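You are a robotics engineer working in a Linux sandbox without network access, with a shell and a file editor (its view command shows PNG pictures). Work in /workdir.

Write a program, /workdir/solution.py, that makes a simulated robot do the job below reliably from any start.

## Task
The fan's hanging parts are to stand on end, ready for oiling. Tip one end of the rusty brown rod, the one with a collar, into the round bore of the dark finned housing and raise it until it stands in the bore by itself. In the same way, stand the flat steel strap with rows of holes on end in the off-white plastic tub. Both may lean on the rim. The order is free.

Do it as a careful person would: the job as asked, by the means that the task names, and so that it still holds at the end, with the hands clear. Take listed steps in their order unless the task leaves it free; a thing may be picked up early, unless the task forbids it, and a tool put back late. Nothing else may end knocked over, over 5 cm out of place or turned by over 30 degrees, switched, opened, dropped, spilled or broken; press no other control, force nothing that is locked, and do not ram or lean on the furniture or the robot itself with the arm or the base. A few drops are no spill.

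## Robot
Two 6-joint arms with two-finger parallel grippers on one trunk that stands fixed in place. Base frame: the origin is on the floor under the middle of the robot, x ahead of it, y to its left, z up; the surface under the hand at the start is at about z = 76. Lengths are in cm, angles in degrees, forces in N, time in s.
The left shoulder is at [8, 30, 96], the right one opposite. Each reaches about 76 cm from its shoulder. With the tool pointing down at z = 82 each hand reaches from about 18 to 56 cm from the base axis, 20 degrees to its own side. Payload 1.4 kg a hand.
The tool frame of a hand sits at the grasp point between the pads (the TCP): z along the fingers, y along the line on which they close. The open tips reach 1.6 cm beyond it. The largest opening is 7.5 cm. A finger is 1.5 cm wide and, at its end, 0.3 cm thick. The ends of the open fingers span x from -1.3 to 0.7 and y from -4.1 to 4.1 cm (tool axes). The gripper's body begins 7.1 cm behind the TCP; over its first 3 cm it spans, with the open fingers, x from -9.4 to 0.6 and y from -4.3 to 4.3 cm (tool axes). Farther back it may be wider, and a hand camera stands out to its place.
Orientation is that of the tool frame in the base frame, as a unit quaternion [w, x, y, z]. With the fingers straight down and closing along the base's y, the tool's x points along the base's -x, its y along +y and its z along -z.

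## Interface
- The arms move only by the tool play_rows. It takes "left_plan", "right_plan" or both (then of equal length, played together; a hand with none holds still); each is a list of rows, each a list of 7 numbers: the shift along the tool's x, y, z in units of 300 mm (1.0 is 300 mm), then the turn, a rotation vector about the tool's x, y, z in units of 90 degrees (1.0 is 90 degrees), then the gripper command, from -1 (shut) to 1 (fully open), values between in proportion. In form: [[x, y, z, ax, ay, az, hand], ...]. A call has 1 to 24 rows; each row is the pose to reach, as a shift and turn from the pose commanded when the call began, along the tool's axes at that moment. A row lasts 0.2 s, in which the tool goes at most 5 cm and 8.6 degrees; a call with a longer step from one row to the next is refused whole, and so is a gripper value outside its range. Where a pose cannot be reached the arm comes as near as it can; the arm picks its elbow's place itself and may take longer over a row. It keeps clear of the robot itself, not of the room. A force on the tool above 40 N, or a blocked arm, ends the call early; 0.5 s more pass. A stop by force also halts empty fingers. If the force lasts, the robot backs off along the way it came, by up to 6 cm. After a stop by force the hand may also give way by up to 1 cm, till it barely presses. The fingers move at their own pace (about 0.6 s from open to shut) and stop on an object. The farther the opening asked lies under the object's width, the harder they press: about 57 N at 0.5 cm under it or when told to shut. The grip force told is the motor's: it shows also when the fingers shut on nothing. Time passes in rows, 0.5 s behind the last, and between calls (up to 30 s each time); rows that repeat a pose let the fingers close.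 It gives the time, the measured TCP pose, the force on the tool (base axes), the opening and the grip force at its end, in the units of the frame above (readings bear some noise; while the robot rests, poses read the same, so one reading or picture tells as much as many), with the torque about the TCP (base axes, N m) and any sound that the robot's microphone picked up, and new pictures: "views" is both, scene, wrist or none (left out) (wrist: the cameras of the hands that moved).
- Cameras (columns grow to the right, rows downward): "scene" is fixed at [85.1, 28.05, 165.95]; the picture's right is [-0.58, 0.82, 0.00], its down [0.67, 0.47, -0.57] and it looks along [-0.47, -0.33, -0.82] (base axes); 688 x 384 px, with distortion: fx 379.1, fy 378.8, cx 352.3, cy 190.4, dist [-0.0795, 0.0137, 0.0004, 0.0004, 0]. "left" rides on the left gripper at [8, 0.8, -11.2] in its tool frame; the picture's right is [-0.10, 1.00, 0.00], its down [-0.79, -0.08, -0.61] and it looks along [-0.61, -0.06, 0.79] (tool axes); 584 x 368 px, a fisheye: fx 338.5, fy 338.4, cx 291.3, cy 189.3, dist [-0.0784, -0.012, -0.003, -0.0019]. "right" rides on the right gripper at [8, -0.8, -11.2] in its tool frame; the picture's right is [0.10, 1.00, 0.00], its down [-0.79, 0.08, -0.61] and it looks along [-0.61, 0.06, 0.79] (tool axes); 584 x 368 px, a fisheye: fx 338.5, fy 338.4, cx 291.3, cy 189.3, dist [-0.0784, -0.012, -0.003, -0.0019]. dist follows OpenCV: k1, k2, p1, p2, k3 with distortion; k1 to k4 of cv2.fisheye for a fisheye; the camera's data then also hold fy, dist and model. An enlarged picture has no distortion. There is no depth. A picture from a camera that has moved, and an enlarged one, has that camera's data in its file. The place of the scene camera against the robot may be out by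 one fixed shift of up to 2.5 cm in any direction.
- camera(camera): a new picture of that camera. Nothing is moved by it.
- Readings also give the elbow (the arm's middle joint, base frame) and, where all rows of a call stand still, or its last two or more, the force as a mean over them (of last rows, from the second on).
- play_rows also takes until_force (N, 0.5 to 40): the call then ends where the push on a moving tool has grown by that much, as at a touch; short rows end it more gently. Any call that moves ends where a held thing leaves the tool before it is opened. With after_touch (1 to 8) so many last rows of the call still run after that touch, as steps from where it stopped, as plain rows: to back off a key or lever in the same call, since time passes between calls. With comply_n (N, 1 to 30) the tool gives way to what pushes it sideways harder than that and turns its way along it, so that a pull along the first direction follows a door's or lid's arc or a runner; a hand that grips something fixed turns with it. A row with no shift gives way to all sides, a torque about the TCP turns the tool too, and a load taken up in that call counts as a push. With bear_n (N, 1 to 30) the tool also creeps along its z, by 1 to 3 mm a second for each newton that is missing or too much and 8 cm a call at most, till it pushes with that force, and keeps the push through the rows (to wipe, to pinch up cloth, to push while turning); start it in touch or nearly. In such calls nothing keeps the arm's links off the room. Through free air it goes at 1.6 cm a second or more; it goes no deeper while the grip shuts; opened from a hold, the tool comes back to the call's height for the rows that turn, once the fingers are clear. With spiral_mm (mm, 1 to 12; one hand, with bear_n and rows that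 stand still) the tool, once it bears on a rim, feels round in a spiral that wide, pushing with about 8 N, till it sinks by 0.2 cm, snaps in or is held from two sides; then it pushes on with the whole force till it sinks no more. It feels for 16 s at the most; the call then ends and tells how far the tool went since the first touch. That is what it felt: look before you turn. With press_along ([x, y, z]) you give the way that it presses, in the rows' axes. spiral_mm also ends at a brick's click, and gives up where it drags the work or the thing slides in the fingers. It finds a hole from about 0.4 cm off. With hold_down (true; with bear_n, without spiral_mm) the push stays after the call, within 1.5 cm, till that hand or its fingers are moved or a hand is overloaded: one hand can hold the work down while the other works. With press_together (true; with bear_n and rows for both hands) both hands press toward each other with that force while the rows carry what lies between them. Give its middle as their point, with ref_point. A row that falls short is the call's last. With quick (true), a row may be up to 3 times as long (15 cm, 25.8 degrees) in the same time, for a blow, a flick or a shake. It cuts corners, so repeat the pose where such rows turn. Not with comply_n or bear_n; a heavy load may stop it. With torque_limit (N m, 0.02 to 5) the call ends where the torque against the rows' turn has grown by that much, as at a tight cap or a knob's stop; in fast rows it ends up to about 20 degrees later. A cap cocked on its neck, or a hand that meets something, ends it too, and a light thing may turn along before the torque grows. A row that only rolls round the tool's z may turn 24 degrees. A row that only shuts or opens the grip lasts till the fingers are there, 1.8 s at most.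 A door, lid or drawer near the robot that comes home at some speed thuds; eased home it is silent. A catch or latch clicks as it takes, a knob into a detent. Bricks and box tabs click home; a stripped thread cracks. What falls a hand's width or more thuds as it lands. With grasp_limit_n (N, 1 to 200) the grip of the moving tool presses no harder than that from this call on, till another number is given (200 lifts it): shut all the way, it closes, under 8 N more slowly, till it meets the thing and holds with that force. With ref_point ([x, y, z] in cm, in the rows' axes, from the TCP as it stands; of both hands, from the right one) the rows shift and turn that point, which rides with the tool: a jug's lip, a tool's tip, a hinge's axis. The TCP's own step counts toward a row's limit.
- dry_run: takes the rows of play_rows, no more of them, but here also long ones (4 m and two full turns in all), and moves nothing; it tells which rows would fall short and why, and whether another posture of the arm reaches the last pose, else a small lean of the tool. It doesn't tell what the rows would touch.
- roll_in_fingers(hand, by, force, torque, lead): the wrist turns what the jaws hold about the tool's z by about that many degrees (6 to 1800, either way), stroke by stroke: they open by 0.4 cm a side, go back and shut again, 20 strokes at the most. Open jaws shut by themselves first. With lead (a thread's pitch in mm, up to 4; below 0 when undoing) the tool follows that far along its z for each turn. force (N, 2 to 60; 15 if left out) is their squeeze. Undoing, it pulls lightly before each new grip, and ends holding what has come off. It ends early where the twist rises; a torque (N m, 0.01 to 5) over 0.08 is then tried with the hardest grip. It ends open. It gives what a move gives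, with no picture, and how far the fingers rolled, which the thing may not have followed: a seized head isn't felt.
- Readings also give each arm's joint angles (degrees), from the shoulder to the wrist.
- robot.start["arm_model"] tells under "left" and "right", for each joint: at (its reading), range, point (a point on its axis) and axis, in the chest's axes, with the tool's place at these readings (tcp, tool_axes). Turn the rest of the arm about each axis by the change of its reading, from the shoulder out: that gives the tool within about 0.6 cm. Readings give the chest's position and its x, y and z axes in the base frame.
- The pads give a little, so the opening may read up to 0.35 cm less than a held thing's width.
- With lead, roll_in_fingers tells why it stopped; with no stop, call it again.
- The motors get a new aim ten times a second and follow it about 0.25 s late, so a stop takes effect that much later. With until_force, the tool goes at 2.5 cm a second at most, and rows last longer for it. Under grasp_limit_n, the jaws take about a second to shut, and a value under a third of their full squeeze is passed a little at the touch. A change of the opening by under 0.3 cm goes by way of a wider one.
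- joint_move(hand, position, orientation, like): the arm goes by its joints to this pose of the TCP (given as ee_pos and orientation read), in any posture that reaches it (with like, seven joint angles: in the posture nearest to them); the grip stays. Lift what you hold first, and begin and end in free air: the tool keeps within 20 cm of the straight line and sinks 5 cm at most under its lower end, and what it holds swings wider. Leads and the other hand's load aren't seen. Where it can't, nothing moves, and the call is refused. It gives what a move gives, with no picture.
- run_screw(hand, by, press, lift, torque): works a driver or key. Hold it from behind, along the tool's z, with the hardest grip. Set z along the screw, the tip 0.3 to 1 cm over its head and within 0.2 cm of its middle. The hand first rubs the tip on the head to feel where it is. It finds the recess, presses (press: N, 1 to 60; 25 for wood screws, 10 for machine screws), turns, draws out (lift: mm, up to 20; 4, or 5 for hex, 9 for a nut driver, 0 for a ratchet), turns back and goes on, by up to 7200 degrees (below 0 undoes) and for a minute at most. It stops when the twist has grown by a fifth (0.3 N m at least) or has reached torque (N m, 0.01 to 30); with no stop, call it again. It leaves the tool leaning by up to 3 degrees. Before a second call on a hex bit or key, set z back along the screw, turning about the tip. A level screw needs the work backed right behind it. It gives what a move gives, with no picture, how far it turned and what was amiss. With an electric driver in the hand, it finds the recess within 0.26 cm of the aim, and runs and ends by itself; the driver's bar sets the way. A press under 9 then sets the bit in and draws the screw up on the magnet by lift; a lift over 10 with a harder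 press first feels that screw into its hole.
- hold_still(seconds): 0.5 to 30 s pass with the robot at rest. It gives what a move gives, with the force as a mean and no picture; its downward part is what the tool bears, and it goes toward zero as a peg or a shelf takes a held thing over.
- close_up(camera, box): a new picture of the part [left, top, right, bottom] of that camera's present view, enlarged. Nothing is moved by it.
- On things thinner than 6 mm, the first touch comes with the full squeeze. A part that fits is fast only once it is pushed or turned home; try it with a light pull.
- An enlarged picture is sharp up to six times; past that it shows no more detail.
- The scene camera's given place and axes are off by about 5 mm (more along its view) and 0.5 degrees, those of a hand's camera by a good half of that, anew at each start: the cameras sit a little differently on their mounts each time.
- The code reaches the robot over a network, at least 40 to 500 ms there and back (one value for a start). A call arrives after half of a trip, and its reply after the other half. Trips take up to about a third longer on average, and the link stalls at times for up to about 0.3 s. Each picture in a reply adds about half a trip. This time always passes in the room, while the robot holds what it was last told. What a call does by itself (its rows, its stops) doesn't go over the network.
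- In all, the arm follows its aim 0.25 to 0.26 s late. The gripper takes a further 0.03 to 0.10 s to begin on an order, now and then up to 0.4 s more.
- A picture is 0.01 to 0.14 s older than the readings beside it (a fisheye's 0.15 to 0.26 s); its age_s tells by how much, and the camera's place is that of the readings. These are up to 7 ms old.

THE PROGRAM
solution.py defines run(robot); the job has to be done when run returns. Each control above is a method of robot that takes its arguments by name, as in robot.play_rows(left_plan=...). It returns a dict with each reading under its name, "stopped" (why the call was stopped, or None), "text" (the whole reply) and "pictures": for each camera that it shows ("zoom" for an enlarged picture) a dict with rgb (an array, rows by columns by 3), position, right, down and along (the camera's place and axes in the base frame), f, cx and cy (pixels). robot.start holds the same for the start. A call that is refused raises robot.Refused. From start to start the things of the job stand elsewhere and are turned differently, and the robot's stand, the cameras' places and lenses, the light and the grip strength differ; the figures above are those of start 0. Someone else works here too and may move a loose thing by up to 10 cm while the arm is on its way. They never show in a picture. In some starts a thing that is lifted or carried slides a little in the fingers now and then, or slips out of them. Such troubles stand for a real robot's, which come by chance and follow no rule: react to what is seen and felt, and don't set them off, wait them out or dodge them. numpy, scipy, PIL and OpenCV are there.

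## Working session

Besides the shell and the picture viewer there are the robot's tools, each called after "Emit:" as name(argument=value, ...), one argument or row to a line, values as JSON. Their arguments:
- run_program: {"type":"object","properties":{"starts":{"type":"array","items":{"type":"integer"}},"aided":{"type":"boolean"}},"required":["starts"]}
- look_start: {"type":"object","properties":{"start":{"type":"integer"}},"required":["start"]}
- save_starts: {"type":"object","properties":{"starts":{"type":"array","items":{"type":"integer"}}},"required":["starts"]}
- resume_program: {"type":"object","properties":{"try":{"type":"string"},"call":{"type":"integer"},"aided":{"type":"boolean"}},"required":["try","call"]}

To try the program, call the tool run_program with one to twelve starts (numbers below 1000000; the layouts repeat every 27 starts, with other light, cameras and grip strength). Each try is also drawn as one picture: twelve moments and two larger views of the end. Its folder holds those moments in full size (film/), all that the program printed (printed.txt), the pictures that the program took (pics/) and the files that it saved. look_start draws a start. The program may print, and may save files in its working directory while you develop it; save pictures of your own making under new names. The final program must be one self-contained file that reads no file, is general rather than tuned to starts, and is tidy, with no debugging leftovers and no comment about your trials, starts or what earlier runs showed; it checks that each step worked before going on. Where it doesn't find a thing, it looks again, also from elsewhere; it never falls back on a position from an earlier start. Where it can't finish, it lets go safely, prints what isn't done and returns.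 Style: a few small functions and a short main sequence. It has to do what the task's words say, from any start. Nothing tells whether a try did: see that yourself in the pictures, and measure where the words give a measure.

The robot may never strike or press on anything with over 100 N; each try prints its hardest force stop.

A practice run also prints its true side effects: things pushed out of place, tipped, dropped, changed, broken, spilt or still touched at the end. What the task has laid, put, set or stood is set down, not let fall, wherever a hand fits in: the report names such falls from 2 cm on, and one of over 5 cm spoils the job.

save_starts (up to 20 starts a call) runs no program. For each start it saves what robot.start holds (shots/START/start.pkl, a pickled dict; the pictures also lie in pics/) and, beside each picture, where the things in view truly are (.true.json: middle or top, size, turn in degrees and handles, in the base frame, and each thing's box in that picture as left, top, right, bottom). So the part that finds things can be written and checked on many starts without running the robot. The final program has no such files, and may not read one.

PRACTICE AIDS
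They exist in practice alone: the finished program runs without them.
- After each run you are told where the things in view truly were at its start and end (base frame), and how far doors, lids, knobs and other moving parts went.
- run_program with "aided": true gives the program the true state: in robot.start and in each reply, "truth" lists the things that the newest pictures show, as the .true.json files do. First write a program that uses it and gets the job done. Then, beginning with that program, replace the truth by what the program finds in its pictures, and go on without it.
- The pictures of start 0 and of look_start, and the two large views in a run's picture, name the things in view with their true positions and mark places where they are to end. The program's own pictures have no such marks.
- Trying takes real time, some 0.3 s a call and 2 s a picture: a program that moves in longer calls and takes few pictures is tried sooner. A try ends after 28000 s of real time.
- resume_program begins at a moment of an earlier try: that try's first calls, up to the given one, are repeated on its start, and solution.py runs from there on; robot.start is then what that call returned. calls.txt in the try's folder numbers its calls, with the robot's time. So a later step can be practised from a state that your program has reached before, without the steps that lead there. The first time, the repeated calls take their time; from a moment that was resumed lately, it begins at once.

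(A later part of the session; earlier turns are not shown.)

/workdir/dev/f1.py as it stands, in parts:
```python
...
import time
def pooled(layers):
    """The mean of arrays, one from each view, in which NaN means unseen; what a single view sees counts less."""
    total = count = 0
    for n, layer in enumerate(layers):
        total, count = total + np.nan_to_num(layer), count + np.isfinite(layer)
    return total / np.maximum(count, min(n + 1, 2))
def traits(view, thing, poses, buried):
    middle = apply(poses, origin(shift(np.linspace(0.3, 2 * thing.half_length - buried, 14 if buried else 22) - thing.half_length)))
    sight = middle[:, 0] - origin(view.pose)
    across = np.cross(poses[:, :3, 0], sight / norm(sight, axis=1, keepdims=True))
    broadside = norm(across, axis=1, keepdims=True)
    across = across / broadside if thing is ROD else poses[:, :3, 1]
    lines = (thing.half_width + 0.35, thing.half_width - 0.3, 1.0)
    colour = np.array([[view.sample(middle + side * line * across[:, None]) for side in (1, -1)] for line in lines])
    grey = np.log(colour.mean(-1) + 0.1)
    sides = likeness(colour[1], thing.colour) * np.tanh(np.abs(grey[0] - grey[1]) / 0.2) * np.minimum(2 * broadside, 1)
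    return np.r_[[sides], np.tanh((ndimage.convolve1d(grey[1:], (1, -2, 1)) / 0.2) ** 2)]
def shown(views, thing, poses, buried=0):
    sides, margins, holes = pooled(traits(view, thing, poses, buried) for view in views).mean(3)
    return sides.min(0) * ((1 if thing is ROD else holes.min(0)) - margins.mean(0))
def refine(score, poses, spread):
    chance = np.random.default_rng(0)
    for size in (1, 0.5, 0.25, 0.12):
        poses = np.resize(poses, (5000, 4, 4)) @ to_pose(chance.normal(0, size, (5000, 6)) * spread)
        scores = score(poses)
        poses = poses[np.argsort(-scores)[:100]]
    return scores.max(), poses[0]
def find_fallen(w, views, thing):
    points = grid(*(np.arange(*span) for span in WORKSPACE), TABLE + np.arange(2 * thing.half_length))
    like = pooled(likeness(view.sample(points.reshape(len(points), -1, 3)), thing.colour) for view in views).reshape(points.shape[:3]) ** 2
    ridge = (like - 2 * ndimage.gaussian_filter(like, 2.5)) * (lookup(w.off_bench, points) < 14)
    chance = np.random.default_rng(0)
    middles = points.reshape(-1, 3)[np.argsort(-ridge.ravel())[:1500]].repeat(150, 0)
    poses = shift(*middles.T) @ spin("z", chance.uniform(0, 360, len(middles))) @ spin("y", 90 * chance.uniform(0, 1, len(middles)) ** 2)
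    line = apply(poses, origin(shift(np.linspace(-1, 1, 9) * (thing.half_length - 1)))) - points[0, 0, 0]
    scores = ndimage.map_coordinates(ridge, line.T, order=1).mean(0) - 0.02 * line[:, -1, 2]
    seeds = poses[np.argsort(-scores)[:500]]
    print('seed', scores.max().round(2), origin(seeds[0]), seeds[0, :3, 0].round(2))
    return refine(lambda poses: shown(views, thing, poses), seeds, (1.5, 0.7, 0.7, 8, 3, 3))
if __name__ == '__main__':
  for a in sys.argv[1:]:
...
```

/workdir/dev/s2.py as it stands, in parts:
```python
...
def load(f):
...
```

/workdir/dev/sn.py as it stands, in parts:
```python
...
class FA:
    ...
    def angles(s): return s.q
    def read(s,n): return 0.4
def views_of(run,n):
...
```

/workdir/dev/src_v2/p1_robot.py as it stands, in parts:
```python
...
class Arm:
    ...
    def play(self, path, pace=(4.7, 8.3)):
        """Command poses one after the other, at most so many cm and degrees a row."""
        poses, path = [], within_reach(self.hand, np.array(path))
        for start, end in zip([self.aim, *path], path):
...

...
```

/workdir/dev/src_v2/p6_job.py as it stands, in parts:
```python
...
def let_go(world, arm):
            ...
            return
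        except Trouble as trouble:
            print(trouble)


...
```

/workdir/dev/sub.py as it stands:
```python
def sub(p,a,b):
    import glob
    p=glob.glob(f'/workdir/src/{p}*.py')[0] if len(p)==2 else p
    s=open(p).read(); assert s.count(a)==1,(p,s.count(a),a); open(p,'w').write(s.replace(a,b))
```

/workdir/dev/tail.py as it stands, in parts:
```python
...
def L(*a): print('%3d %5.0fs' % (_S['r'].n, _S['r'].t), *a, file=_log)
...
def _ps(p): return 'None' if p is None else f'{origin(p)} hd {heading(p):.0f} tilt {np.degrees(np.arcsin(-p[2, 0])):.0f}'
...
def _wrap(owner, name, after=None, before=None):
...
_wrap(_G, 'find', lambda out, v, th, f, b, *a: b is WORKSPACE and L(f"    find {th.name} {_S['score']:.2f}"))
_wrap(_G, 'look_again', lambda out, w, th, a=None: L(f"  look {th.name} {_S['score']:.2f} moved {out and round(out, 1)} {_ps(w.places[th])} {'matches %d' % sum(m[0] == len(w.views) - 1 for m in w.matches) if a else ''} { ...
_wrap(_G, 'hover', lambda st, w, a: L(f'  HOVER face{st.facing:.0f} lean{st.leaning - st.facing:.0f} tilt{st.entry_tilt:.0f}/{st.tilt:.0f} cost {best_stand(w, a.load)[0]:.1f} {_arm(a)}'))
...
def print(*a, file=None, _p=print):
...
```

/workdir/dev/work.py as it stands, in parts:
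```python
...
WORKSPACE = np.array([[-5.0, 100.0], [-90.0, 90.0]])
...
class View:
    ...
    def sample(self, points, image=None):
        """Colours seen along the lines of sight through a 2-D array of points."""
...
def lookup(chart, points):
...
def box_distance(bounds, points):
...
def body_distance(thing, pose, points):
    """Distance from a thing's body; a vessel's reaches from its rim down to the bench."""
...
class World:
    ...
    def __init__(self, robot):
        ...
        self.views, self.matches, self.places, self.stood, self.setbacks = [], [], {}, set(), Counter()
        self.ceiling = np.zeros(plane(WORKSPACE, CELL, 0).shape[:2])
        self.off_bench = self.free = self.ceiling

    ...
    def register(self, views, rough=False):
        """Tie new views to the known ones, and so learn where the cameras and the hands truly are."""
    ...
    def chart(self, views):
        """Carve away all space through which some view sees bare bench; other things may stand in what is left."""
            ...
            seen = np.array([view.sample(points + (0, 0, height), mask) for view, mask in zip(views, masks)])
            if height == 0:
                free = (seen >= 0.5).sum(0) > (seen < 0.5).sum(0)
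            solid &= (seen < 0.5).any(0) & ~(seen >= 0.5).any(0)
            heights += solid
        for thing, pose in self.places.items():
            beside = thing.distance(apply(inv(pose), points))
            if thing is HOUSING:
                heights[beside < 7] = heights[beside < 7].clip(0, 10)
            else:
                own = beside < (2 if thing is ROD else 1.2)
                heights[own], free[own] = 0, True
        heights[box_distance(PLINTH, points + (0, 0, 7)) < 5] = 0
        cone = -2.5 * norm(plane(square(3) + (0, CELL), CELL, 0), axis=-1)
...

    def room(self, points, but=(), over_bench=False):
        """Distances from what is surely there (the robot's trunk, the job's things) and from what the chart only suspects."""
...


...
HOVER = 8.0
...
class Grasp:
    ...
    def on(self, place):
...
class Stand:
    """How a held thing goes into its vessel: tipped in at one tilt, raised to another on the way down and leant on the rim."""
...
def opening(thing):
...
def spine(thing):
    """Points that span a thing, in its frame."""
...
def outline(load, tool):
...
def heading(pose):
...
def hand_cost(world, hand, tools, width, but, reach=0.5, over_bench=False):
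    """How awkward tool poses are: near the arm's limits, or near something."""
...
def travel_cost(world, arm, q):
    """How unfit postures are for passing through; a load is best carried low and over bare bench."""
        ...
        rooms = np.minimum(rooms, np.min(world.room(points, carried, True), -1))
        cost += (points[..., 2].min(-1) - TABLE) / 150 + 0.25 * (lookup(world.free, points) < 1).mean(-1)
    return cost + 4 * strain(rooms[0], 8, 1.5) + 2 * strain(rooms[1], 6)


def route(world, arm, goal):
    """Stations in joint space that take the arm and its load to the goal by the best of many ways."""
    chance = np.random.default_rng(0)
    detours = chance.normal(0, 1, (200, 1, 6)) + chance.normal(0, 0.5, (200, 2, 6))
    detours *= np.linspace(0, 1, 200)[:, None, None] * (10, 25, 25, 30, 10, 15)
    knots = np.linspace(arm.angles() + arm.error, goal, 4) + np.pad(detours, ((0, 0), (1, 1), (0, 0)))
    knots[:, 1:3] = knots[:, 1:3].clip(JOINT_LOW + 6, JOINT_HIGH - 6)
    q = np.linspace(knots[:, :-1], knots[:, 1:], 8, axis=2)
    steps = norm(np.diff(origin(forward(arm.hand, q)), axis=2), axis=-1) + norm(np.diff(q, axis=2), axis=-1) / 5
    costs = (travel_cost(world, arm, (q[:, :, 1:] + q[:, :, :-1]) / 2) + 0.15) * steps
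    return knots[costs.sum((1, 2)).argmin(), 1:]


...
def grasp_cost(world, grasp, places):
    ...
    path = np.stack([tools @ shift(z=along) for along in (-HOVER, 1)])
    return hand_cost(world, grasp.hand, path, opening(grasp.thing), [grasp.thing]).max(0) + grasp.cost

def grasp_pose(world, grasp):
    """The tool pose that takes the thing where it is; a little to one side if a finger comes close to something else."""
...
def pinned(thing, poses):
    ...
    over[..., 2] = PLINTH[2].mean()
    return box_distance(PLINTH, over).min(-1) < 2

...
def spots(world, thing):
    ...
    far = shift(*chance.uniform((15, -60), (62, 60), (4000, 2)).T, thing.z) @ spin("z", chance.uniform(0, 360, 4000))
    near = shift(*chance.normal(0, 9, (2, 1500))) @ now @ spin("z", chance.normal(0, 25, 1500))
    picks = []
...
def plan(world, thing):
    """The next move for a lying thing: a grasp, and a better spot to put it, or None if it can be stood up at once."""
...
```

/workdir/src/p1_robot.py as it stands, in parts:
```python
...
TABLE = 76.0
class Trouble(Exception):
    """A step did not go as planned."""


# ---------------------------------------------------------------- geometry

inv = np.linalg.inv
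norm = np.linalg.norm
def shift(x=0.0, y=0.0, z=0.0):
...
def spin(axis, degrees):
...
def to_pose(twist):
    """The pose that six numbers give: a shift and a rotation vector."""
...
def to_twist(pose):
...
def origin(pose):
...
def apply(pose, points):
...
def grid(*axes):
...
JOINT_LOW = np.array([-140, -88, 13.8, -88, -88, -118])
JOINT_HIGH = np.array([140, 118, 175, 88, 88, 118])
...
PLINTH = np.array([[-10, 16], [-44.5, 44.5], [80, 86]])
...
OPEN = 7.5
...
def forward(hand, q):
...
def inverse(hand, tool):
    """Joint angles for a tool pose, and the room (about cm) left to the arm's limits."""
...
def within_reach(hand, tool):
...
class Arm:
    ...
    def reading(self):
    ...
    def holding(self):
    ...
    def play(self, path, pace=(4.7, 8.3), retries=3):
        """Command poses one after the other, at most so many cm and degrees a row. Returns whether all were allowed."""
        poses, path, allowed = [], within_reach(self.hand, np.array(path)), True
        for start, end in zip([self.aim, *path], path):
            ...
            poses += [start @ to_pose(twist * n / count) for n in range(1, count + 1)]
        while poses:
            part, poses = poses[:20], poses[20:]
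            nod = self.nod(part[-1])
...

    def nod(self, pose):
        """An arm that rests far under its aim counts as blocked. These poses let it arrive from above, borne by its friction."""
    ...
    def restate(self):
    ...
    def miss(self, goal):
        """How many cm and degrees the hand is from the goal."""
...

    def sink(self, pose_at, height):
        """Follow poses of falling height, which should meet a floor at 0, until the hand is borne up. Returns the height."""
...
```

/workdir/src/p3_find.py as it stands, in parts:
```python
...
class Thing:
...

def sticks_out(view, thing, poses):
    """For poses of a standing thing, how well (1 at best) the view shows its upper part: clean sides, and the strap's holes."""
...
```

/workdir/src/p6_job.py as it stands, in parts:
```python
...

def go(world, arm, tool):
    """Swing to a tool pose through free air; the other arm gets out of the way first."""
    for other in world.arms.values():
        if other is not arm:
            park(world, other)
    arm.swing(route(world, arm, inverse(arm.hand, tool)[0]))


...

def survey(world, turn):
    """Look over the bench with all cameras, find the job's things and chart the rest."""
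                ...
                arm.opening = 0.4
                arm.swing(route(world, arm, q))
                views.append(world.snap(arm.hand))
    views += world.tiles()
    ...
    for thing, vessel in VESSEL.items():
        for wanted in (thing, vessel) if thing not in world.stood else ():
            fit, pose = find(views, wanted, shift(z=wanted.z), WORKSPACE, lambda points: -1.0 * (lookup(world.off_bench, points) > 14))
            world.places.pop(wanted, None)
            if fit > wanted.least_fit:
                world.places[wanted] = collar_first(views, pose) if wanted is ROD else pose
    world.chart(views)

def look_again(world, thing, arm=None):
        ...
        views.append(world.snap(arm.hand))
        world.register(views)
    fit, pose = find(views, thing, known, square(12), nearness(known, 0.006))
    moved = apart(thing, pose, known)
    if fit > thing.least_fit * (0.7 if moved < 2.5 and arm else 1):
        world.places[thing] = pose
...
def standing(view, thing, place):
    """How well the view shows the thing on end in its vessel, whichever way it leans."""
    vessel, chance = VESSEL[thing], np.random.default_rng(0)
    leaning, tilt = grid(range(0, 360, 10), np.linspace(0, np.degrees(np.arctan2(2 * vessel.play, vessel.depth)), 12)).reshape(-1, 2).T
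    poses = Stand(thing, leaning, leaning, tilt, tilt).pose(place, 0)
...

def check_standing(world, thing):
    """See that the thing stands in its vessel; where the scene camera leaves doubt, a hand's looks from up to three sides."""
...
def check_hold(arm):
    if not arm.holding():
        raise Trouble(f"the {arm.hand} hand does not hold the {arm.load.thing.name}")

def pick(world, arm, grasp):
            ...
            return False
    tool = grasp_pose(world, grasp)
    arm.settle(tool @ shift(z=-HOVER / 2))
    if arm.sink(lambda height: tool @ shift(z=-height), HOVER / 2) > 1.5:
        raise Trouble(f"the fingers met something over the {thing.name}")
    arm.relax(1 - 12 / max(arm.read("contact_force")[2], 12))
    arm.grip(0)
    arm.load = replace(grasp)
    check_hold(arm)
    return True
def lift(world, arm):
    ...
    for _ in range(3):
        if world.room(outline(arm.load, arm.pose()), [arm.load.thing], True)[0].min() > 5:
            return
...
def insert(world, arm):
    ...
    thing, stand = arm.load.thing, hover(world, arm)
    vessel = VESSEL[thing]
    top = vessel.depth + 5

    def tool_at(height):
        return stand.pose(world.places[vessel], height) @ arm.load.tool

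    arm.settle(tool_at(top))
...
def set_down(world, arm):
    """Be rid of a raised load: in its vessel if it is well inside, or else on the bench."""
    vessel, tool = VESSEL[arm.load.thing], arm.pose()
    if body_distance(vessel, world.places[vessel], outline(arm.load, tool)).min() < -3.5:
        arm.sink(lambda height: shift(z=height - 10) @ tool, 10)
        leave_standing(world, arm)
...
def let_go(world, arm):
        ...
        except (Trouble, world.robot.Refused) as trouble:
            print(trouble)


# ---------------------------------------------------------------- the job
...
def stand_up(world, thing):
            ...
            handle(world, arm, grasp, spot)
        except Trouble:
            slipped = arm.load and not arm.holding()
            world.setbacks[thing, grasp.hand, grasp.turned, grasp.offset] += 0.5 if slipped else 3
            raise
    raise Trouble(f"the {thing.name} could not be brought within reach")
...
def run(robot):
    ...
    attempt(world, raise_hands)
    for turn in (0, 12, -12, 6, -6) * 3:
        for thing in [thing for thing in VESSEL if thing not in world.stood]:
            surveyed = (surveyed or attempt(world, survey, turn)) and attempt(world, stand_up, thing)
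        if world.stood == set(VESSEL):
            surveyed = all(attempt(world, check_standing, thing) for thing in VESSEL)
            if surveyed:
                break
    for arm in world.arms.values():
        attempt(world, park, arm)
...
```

```bash
cd /workdir && cp -r src dev/src_v3 && cd dev && python3 - <<'EOF'
from sub import sub
# ---- p1
sub('p1','''    """A step did not go as planned."""
''','''    """A step did not go as planned."""


class Slip(Trouble):
    """A thing has left the fingers."""
''')
s=open('../src/p1_robot.py').read()
a=s.index("        while poses:\n"); b=s.index("    def nod(self")
s=s[:a]+'''        part, rest, nod = poses[:20], poses[20:], self.nod(poses[:20][-1])
        rows = [[*to_twist(inv(self.aim) @ pose) / np.repeat([30, 90], 3), 2 * self.opening / OPEN - 1] for pose in part + nod]
        self.reply, self.aim = self.robot.play_rows(**{self.hand + "_plan": np.array(rows).tolist()}), part[-1]
        stopped = self.reply["stopped"] or ""
        allowed = not stopped and "short by" not in self.reply["text"]
        if not allowed:
            self.restate()
        if "blocked" in stopped and nod and retries:
            return self.play(part[-1:] + rest, pace, retries - 1)
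        if stopped:
            raise (Slip if "left the tool" in stopped else Trouble)(stopped)
        return (not rest or self.play(rest, pace, retries)) and allowed

'''+s[b:]
s=s.replace("poses, path, allowed = [], within_reach(self.hand, np.array(path)), True","poses, path = [], within_reach(self.hand, np.array(path))")
a=s.index("    def sink(self")
s=s[:a]+'''    def sink(self, pose_at, height, up=(0, 0, 1), deepest=-6):
        """Follow poses of falling height, which should meet a floor at 0, until the hand is borne up. Returns the height."""
        for _ in range(40):
            borne = origin(self.reading() - self.aim) @ up
            if borne > 1.6 or norm(self.read("contact_force")) > 20 or height < deepest:
                break
            lower = height - np.clip(max(height, -borne) / 3, 0.5, 3)
            goal = pose_at(lower)
            allowed = self.move(goal)
            height = lower + (height - lower) * (origin(self.pose() - goal) @ up) / (origin(pose_at(height) - goal) @ up)
            if any(self.miss(pose_at(height)) > (3, 8)):
                raise Trouble(f"the {self.hand} hand was pushed aside")
            if not allowed:
                break
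        return height
'''
open('../src/p1_robot.py','w').write(s)
# ---- p3
s=open('../src/p3_find.py').read()
a=s.index("def sticks_out(")
s=s[:a]+'''def pooled(layers):
    """The mean of arrays, one for each view, in which NaN means unseen; what only one of several views sees counts half."""
    total = count = views = 0
    for views, layer in enumerate(layers, 1):
        total, count = total + np.nan_to_num(layer), count + np.isfinite(layer)
    return total / np.maximum(count, min(views, 2))


def traits(view, thing, poses, buried):
    """Along both sides of a thing in these poses: the contrast of its edge, and the unevenness of its margin and of its row of holes."""
    middle = apply(poses, origin(shift(np.linspace(0.3, 2 * thing.half_length - buried, 14 if buried else 22) - thing.half_length)))
    sight = middle[:, 0] - origin(view.pose)
    across = np.cross(poses[:, :3, 0], sight / norm(sight, axis=1, keepdims=True))
    broadside = norm(across, axis=1, keepdims=True)
    across = across / broadside if thing is ROD else poses[:, :3, 1]
    lines = (thing.half_width + 0.35, thing.half_width - 0.3, 1.0)
    colour = np.array([[view.sample(middle + side * line * across[:, None]) for side in (1, -1)] for line in lines])
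    grey = np.log(colour.mean(-1) + 0.1)
    edges = likeness(colour[1], thing.colour) * np.tanh(np.abs(grey[0] - grey[1]) / 0.2) * np.minimum(2 * broadside, 1)
    return np.r_[[edges], np.tanh((ndimage.convolve1d(grey[1:], (1, -2, 1)) / 0.2) ** 2)]


def shown(views, thing, poses, buried=0):
    """How well (1 at best) the views show a thing in poses of any attitude, but for that length of its foot."""
    edges, margins, holes = pooled(traits(view, thing, poses, buried) for view in views).mean(3)
    return edges.min(0) * ((1 if thing is ROD else holes.min(0)) - margins.mean(0))


def refine(views, thing, poses, buried=0):
    """How well the thing is shown in the best pose near the given ones, and that pose."""
    chance = np.random.default_rng(0)
    for spread in (1, 0.5, 0.25, 0.12):
        twists = chance.normal(0, spread, (6000, 6)) * (0.3 if buried else 1.5, 1, 1, 8, 2.5, 3)
        poses = np.resize(poses, (6000, 4, 4)) @ to_pose(twists)
        scores = shown(views, thing, poses, buried)
        poses = poses[np.argsort(-scores)[:100]]
    return scores.max(), poses[0]


def find_fallen(views, thing, allowed):
    """The best fit of a thing that may lean on something or stand on end, and its pose, with z upward or toward the robot."""
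    points, chance = grid(*(np.arange(*span) for span in WORKSPACE), TABLE + np.arange(2 * thing.half_length)), np.random.default_rng(0)
    like = pooled(likeness(view.sample(points.reshape(len(points), -1, 3)), thing.colour) for view in views).reshape(points.shape[:3]) ** 2
    slender = (like - 2 * ndimage.gaussian_filter(like, 2.5)) * allowed(points)
    middles = points.reshape(-1, 3)[np.argsort(-slender.ravel())[:1500]].repeat(150, 0)
    poses = shift(*middles.T) @ spin("z", chance.uniform(0, 360, len(middles))) @ spin("y", 90 * chance.random(len(middles)) ** 2)
    axes = apply(poses, origin(shift(np.linspace(-1, 1, 9) * (thing.half_length - 1)))) - points[0, 0, 0]
    scores = ndimage.map_coordinates(slender, axes.T, order=1).mean(0) - 0.02 * np.abs(axes[:, -1, 2] - 1)
    fit, pose = refine(views, thing, poses[np.argsort(-scores)[:500]])
    _, y, z = ((0, 0, 1) - origin(pose) * (0.002, 0.002, 0)) @ pose[:3, :3]
    return fit, pose @ spin("x", np.degrees(np.arctan2(-y, z)) if thing is ROD else 180 * (z < 0))


def propped(thing, poses):
    """Whether a thing in these poses rests on anything but the bench alone."""
    return np.abs(poses[..., 2, 3] - thing.z) > 0.01
'''
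open('../src/p3_find.py','w').write(s)
# ---- p4
sub('p4','''            if height == 0:
                free = (seen >= 0.5).sum(0) > (seen < 0.5).sum(0)
            solid &= (seen < 0.5).any(0) & ~(seen >= 0.5).any(0)
            heights += solid
        for thing, pose in self.places.items():
            beside = thing.distance(apply(inv(pose), points))
            if thing is HOUSING:
                heights[beside < 7] = heights[beside < 7].clip(0, 10)
            else:
                own = beside < (2 if thing is ROD else 1.2)
                heights[own], free[own] = 0, True
''','''            own = np.zeros_like(solid)
            for thing, pose in self.places.items():
                margin = {ROD: 2, STRAP: 1.2, TUB: 0.9, HOUSING: 4.3 if height > 9 else -np.inf}[thing]
                own |= body_distance(thing, pose, points + (0, 0, height)) < margin
            if height == 0:
                free = own | ((seen >= 0.5).sum(0) > (seen < 0.5).sum(0))
            solid &= (seen < 0.5).any(0) & ~(seen >= 0.5).any(0) & ~own
            heights += solid
''')
sub('p4',"        self.ceiling = np.zeros(","        self.patience = 7.0\n        self.ceiling = np.zeros(")
sub('p4','''    def room(self, points''','''    def in_vessel(self, thing, pose):
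        vessel = VESSEL[thing]
        return vessel in self.places and body_distance(vessel, self.places[vessel], apply(pose, spine(thing))).min() < -3.5

    def room(self, points''')
# ---- p5
sub('p5',"cost += (points[..., 2].min(-1) - TABLE) / 150 + 0.25","cost += (points[..., 2].mean(-1) - TABLE) / 100 + 0.25")
sub('p5','''    detours = chance.normal(0, 1, (200, 1, 6)) + chance.normal(0, 0.5, (200, 2, 6))
    detours *= np.linspace(0, 1, 200)[:, None, None] * (10, 25, 25, 30, 10, 15)
    knots = np.linspace(arm.angles() + arm.error, goal, 4) + np.pad(detours, ((0, 0), (1, 1), (0, 0)))
    knots[:, 1:3] = knots[:, 1:3].clip(JOINT_LOW + 6, JOINT_HIGH - 6)
    q = np.linspace(knots[:, :-1], knots[:, 1:], 8, axis=2)
    steps = norm(np.diff(origin(forward(arm.hand, q)), axis=2), axis=-1) + norm(np.diff(q, axis=2), axis=-1) / 5
    costs = (travel_cost(world, arm, (q[:, :, 1:] + q[:, :, :-1]) / 2) + 0.15) * steps
    return knots[costs.sum((1, 2)).argmin(), 1:]
''','''    best = np.linspace(arm.angles() + arm.error, goal, 4)
    for spread in (1, 0.5, 0.25) if arm.load else (1,):
        detours = chance.normal(0, 1, (200, 1, 6)) + chance.normal(0, 0.6, (200, 2, 6))
        detours *= np.linspace(0, spread, 200)[:, None, None] * (10, 25, 25, 30, 10, 15)
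        knots = best + np.pad(detours, ((0, 0), (1, 1), (0, 0)))
        knots[:, 1:3] = knots[:, 1:3].clip(JOINT_LOW + 6, JOINT_HIGH - 6)
        q = np.linspace(knots[:, :-1], knots[:, 1:], 8, axis=2)
        steps = norm(np.diff(origin(forward(arm.hand, q)), axis=2), axis=-1) + norm(np.diff(q, axis=2), axis=-1) / 5
        costs = (travel_cost(world, arm, (q[:, :, 1:] + q[:, :, :-1]) / 2) + 0.15) * steps
        best = knots[costs.sum((1, 2)).argmin()]
    return best[1:]
''')
sub('p5',"    return hand_cost(world, grasp.hand, path, opening(grasp.thing), [grasp.thing]).max(0) + grasp.cost","    steep = places[:, 2, 2].min() < 0.85\n    return hand_cost(world, grasp.hand, path, opening(grasp.thing), [grasp.thing], over_bench=steep).max(0) + grasp.cost")
sub('p5',"    return box_distance(PLINTH, over).min(-1) < 2","    return (box_distance(PLINTH, over).min(-1) < 2) & ~propped(thing, poses)")
sub('p5','''near = shift(*chance.normal(0, 9, (2, 1500))) @ now @ spin("z", chance.normal(0, 25, 1500))''','''near = shift(*chance.normal(now[:2, 3], 9, (1500, 2)).T, thing.z) @ spin("z", chance.normal(heading(now), 25, 1500))''')
# ---- p6
sub('p6','''def go(world, arm, tool):
    """Swing to a tool pose through free air; the other arm gets out of the way first."""
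    for other in world.arms.values():
        if other is not arm:
            park(world, other)
    arm.swing(route(world, arm, inverse(arm.hand, tool)[0]))
''','''def go(world, arm, tool):
    """Swing to a tool pose through free air; the other arm gets out of the way first."""
    park(world, world.arms["left" if arm.hand == "right" else "right"])
    arm.swing(route(world, arm, inverse(arm.hand, tool)[0]))
''')
sub('p6',"                arm.swing(route(world, arm, q))\n","                go(world, arm, forward(arm.hand, q))\n")
sub('p6','''def survey(world, turn):''','''def locate(world, views, thing):
    """A thing's pose anywhere on the bench, or None."""
    fit, pose = find(views, thing, shift(z=thing.z), WORKSPACE, lambda points: -1.0 * (lookup(world.off_bench, points) > 14))
    found = fit > thing.least_fit
    if thing in VESSEL and fit < 0.7:
        better, fallen = find_fallen(views, thing, lambda points: (lookup(world.off_bench, points) < 14) & (world.room(points)[0] > -1))
        if better > max(0.25, found * shown(views, thing, pose[None])[0] + 0.2) and not world.in_vessel(thing, fallen):
            found, pose = True, fallen
    if found:
        return collar_first(views, pose) if thing is ROD else pose


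def survey(world, turn):''')
sub('p6','''        for wanted in (thing, vessel) if thing not in world.stood else ():
            fit, pose = find(views, wanted, shift(z=wanted.z), WORKSPACE, lambda points: -1.0 * (lookup(world.off_bench, points) > 14))
            world.places.pop(wanted, None)
            if fit > wanted.least_fit:
                world.places[wanted] = collar_first(views, pose) if wanted is ROD else pose
''','''        for wanted in (vessel, thing) if thing not in world.stood else ():
            world.places.pop(wanted, None)
            pose = locate(world, views, wanted)
            if pose is not None:
                world.places[wanted] = pose
''')
sub('p6','''        world.register(views)
    fit, pose = find(views, thing, known''','''        world.register(views)
    if propped(thing, known):
        return 0
    fit, pose = find(views, thing, known''')
s=open('../src/p6_job.py').read()
a=s.index("    vessel, chance = VESSEL[thing], np.random.default_rng(0)\n    leaning"); b=s.index("def check_standing")
s=s[:a]+'''    vessel = VESSEL[thing]
    leaning, tilt = grid(range(0, 360, 10), np.linspace(0, np.degrees(np.arctan2(2 * vessel.play, vessel.depth)), 12)).reshape(-1, 2).T
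    return refine([view], thing, Stand(thing, leaning, leaning, tilt, tilt).pose(place, 0), vessel.depth - 1)[0]


'''+s[b:]
open('../src/p6_job.py','w').write(s)
sub('p6','raise Trouble(f"the {arm.hand} hand does not hold','raise Slip(f"the {arm.hand} hand does not hold')
sub('p6','''    tool = grasp_pose(world, grasp)
    arm.settle(tool @ shift(z=-HOVER / 2))
    if arm.sink(lambda height: tool @ shift(z=-height), HOVER / 2) > 1.5:
''','''    tool, place = grasp_pose(world, grasp), world.places[thing]
    arm.settle(tool @ shift(z=-HOVER / 2))
    height = arm.sink(lambda height: tool @ shift(z=-height), HOVER / 2, place[:3, 2], -0.7 if propped(thing, place) else -6)
    if height > 1.5:
''')
sub('p6',"    arm.load = replace(grasp)\n","    arm.load = replace(grasp, flat=grasp.flat @ shift(z=-height * propped(thing, place)))\n")
sub('p6',"[arm.load.thing], True)[0].min() > 5:","[arm.load.thing], True)[0].min() > 3.5:")
sub('p6','''    vessel, tool = VESSEL[arm.load.thing], arm.pose()
    if body_distance(vessel, world.places[vessel], outline(arm.load, tool)).min() < -3.5:
''','''    tool = arm.pose()
    if world.in_vessel(arm.load.thing, tool @ inv(arm.load.tool)):
''')
sub('p6','''        except Trouble:
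            slipped = arm.load and not arm.holding()
            world.setbacks[thing, grasp.hand, grasp.turned, grasp.offset] += 0.5 if slipped else 3
''','''        except Trouble as trouble:
            world.setbacks[thing, grasp.hand, grasp.turned, grasp.offset] += 0.5 if isinstance(trouble, Slip) else 3
''')
sub('p6','''        print(trouble)
        for arm in world.arms.values():''','''        print(trouble)
        world.patience -= 0.4 if isinstance(trouble, Slip) else 1
        for arm in world.arms.values():''')
sub('p6','''    for turn in (0, 12, -12, 6, -6) * 3:
        for thing in [thing for thing in VESSEL if thing not in world.stood]:
            surveyed = (surveyed or attempt(world, survey, turn)) and attempt(world, stand_up, thing)
        if world.stood == set(VESSEL):
            surveyed = all(attempt(world, check_standing, thing) for thing in VESSEL)
            if surveyed:
                break
''','''    turns = itertools.cycle((0, 12, -12, 6, -6))
    while world.patience > 0 and world.stood != set(VESSEL):
        for thing in [thing for thing in VESSEL if thing not in world.stood]:
            surveyed = (surveyed or attempt(world, survey, next(turns))) and attempt(world, stand_up, thing)
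        if world.stood == set(VESSEL):
            surveyed = all(attempt(world, check_standing, thing) for thing in VESSEL)
''')
sub('/workdir/dev/tail.py',"_wrap(_G, 'look_again'","_wrap(_G, 'find_fallen', lambda out, v, th, a: L(f'    fallen {th.name} {out[0]:.2f} {_ps(out[1])}'))\n_wrap(_G, 'look_again'")
EOF
cd .. && ./build.sh dev && cd dev && python3 - <<'EOF'
from sn import *
import time
from s2 import load
r=[]
for kind in ('stand', 'neg'):
    for f in sorted(glob.glob(f'../runs/02*/{kind}*.pkl')):
        vs, th, place = load(f);r.append(f"{kind[0]}{th.name[0]}"+str([round(float(standing(v, th, place)),2) for v in vs]))
print(*r)
for run,n in (('032_start3',186),('035_start13',398),('035_start13',36)):
    w,vs=views_of(run,n);w.setbacks=Counter();old=w.ceiling.copy();oldf=w.free.copy()
    w.places.pop(ROD,None);t=time.time();p=locate(w,vs,ROD);w.places[ROD]=p;print(p.round(2)[:3],time.time()-t)
    w.chart(vs);print('chart diff',(np.abs(old-w.ceiling)>1).sum(),((oldf>0)!=(w.free>0)).sum())
    g,spot=plan(w,ROD);print(g.hand,g.turned,g.offset,'take',grasp_cost(w,g,p[None])-g.cost,g.cost,origin(g.on(p)),g.on(p)[:3,2].round(2),None if spot is None else (origin(spot),heading(spot)))
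EOF
```

```text
1385 solution.py
ss[0.67, 0.5, 0.64] ss[0.66, 0.53, 0.17] ss[0.59, 0.73, 0.23] ss[0.64, 0.48, 0.59] ss[0.16, 0.19, 0.51] sr[0.73, 0.67, 0.87] sr[0.72, 0.71, 0.84] ss[0.6, 0.48, 0.66] ss[0.55, 0.56, 0.6] sr[0.64, 0.62, 0.85] ss[0.59, 0.29, 0.12] sr[0.63, 0.44, 0.67] ss[0.13, 0.65, 0.4] sr[0.91, 0.95, 0.87] nr[0.21, 0.18, 0.16] ns[0.12, 0.09, 0.2] nr[0.15, 0.2, 0.11] ns[0.11, 0.11, 0.08] nr[0.14, 0.13, 0.19] ns[0.15, 0.11, 0.15]
[[-0.   0.1 -1.  49.4]
 [-0.   1.   0.1 -0.7]
 [ 1.   0.  -0.  92.5]] 33.038750410079956
chart diff 1014 105Traceback (most recent call last):
  File "<stdin>", line 13, in <module>
  File "/workdir/dev/work.py", line 968, in plan
    take = np.array([grasp_cost(world, grasp, now[None])[0] for grasp in options])
                     ~~~~~~~~~~^^^^^^^^^^^^^^^^^^^^^^^^^
  File "/workdir/dev/work.py", line 893, in grasp_cost
    return hand_cost(world, grasp.hand, path, opening(grasp.thing), [grasp.thing], over_bench=steep).max(0) + grasp.cost
           ~~~~~~~~~^^^^^^^^^^^^^^^^^^^^^^^^^^^^^^^^^^^^^^^^^^^^^^^^^^^^^^^^^^^^^^^^^^^^^^^^^^^^^^^^
  File "/workdir/dev/work.py", line 827, in hand_cost
    sure, suspected = arm_room(world, hand, q[ok], width, but, over_bench)
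                      ~~~~~~~~^^^^^^^^^^^^^^^^^^^^^^^^^^^^^^^^^^^^^^^^^^^^
  File "/workdir/dev/work.py", line 819, in arm_room
    return [(room - girth).min(-1) for room in world.room(points, but, over_bench)]
                                               ~~~~~~~~~~^^^^^^^^^^^^^^^^^^^^^^^^^
  File "/workdir/dev/work.py", line 738, in room
    sure = [box_distance(part, points) - 1 for part in (PLINTH, COLUMN)] + [points[..., 2] - TABLE] * over_bench
                                                                           ~~~~~~~~~~~~~~~~~~~~~~~~~^~~~~~~~~~~~
TypeError: can't multiply sequence by non-int of type 'numpy.bool'
```

```bash
cd /workdir; wc -l src/*; ls dev; cat build.sh lg.sh
```

```text
  282 src/p1_robot.py
  152 src/p2_view.py
  178 src/p3_find.py
  131 src/p4_world.py
  240 src/p5_plan.py
  303 src/p6_job.py
 1286 total
__pycache__
ch.py
e1.py
err0.pkl
err17.pkl
err25.pkl
exp.py
f1.py
h1.py
h2.py
h3.py
h4.py
kin.py
lib.py
m1.py
m2.py
m3.py
m4.py
m5.py
m6.py
off.py
pr.py
probe2.py
s1.py
s2.py
s3.py
sn.py
src_v1
src_v2
src_v3
sub.py
t1.py
tab2.py
tail.py
v1.py
v10.py
v11.py
v12.py
v2.py
v3.py
v4.py
v5.py
v6.py
v7.py
v8.py
v9.py
work.py
#!/bin/bash
# build.sh [dev [experiment.py]] : concatenates src parts into solution.py (dev adds the logging tail)
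cd /workdir; cat src/p*.py > solution.py; cp solution.py dev/work.py
[ "$1" = dev ] && cat dev/tail.py $2 >> solution.py
python3 -m py_compile solution.py && wc -l solution.py
#!/bin/bash
# lg.sh RUN [pattern] [width] [start]: logs of a run (at most 3 TEXT lines and 70 lines a start)
for d in $(ls -d /workdir/runs/$1_start${4:-*} | sort -t t -k3 -n); do echo "== $(basename $d)"; grep -E "${2:-.}" $d/log.txt | grep -v '^  File\|^    [a-z~^_]\|Traceback' | awk '/TEXT/{n++; if(n>3) next} {print}' | sed -E 's/^ *([0-9]+) +[0-9]+s +/\1 /; s/  +/ /g; s/\[ /[/g; s/; the commanded pose is now the measured one//; s/out of reach, approached as far as the arm can: //' | cut -c1-${3:-260} | head -70; done
```

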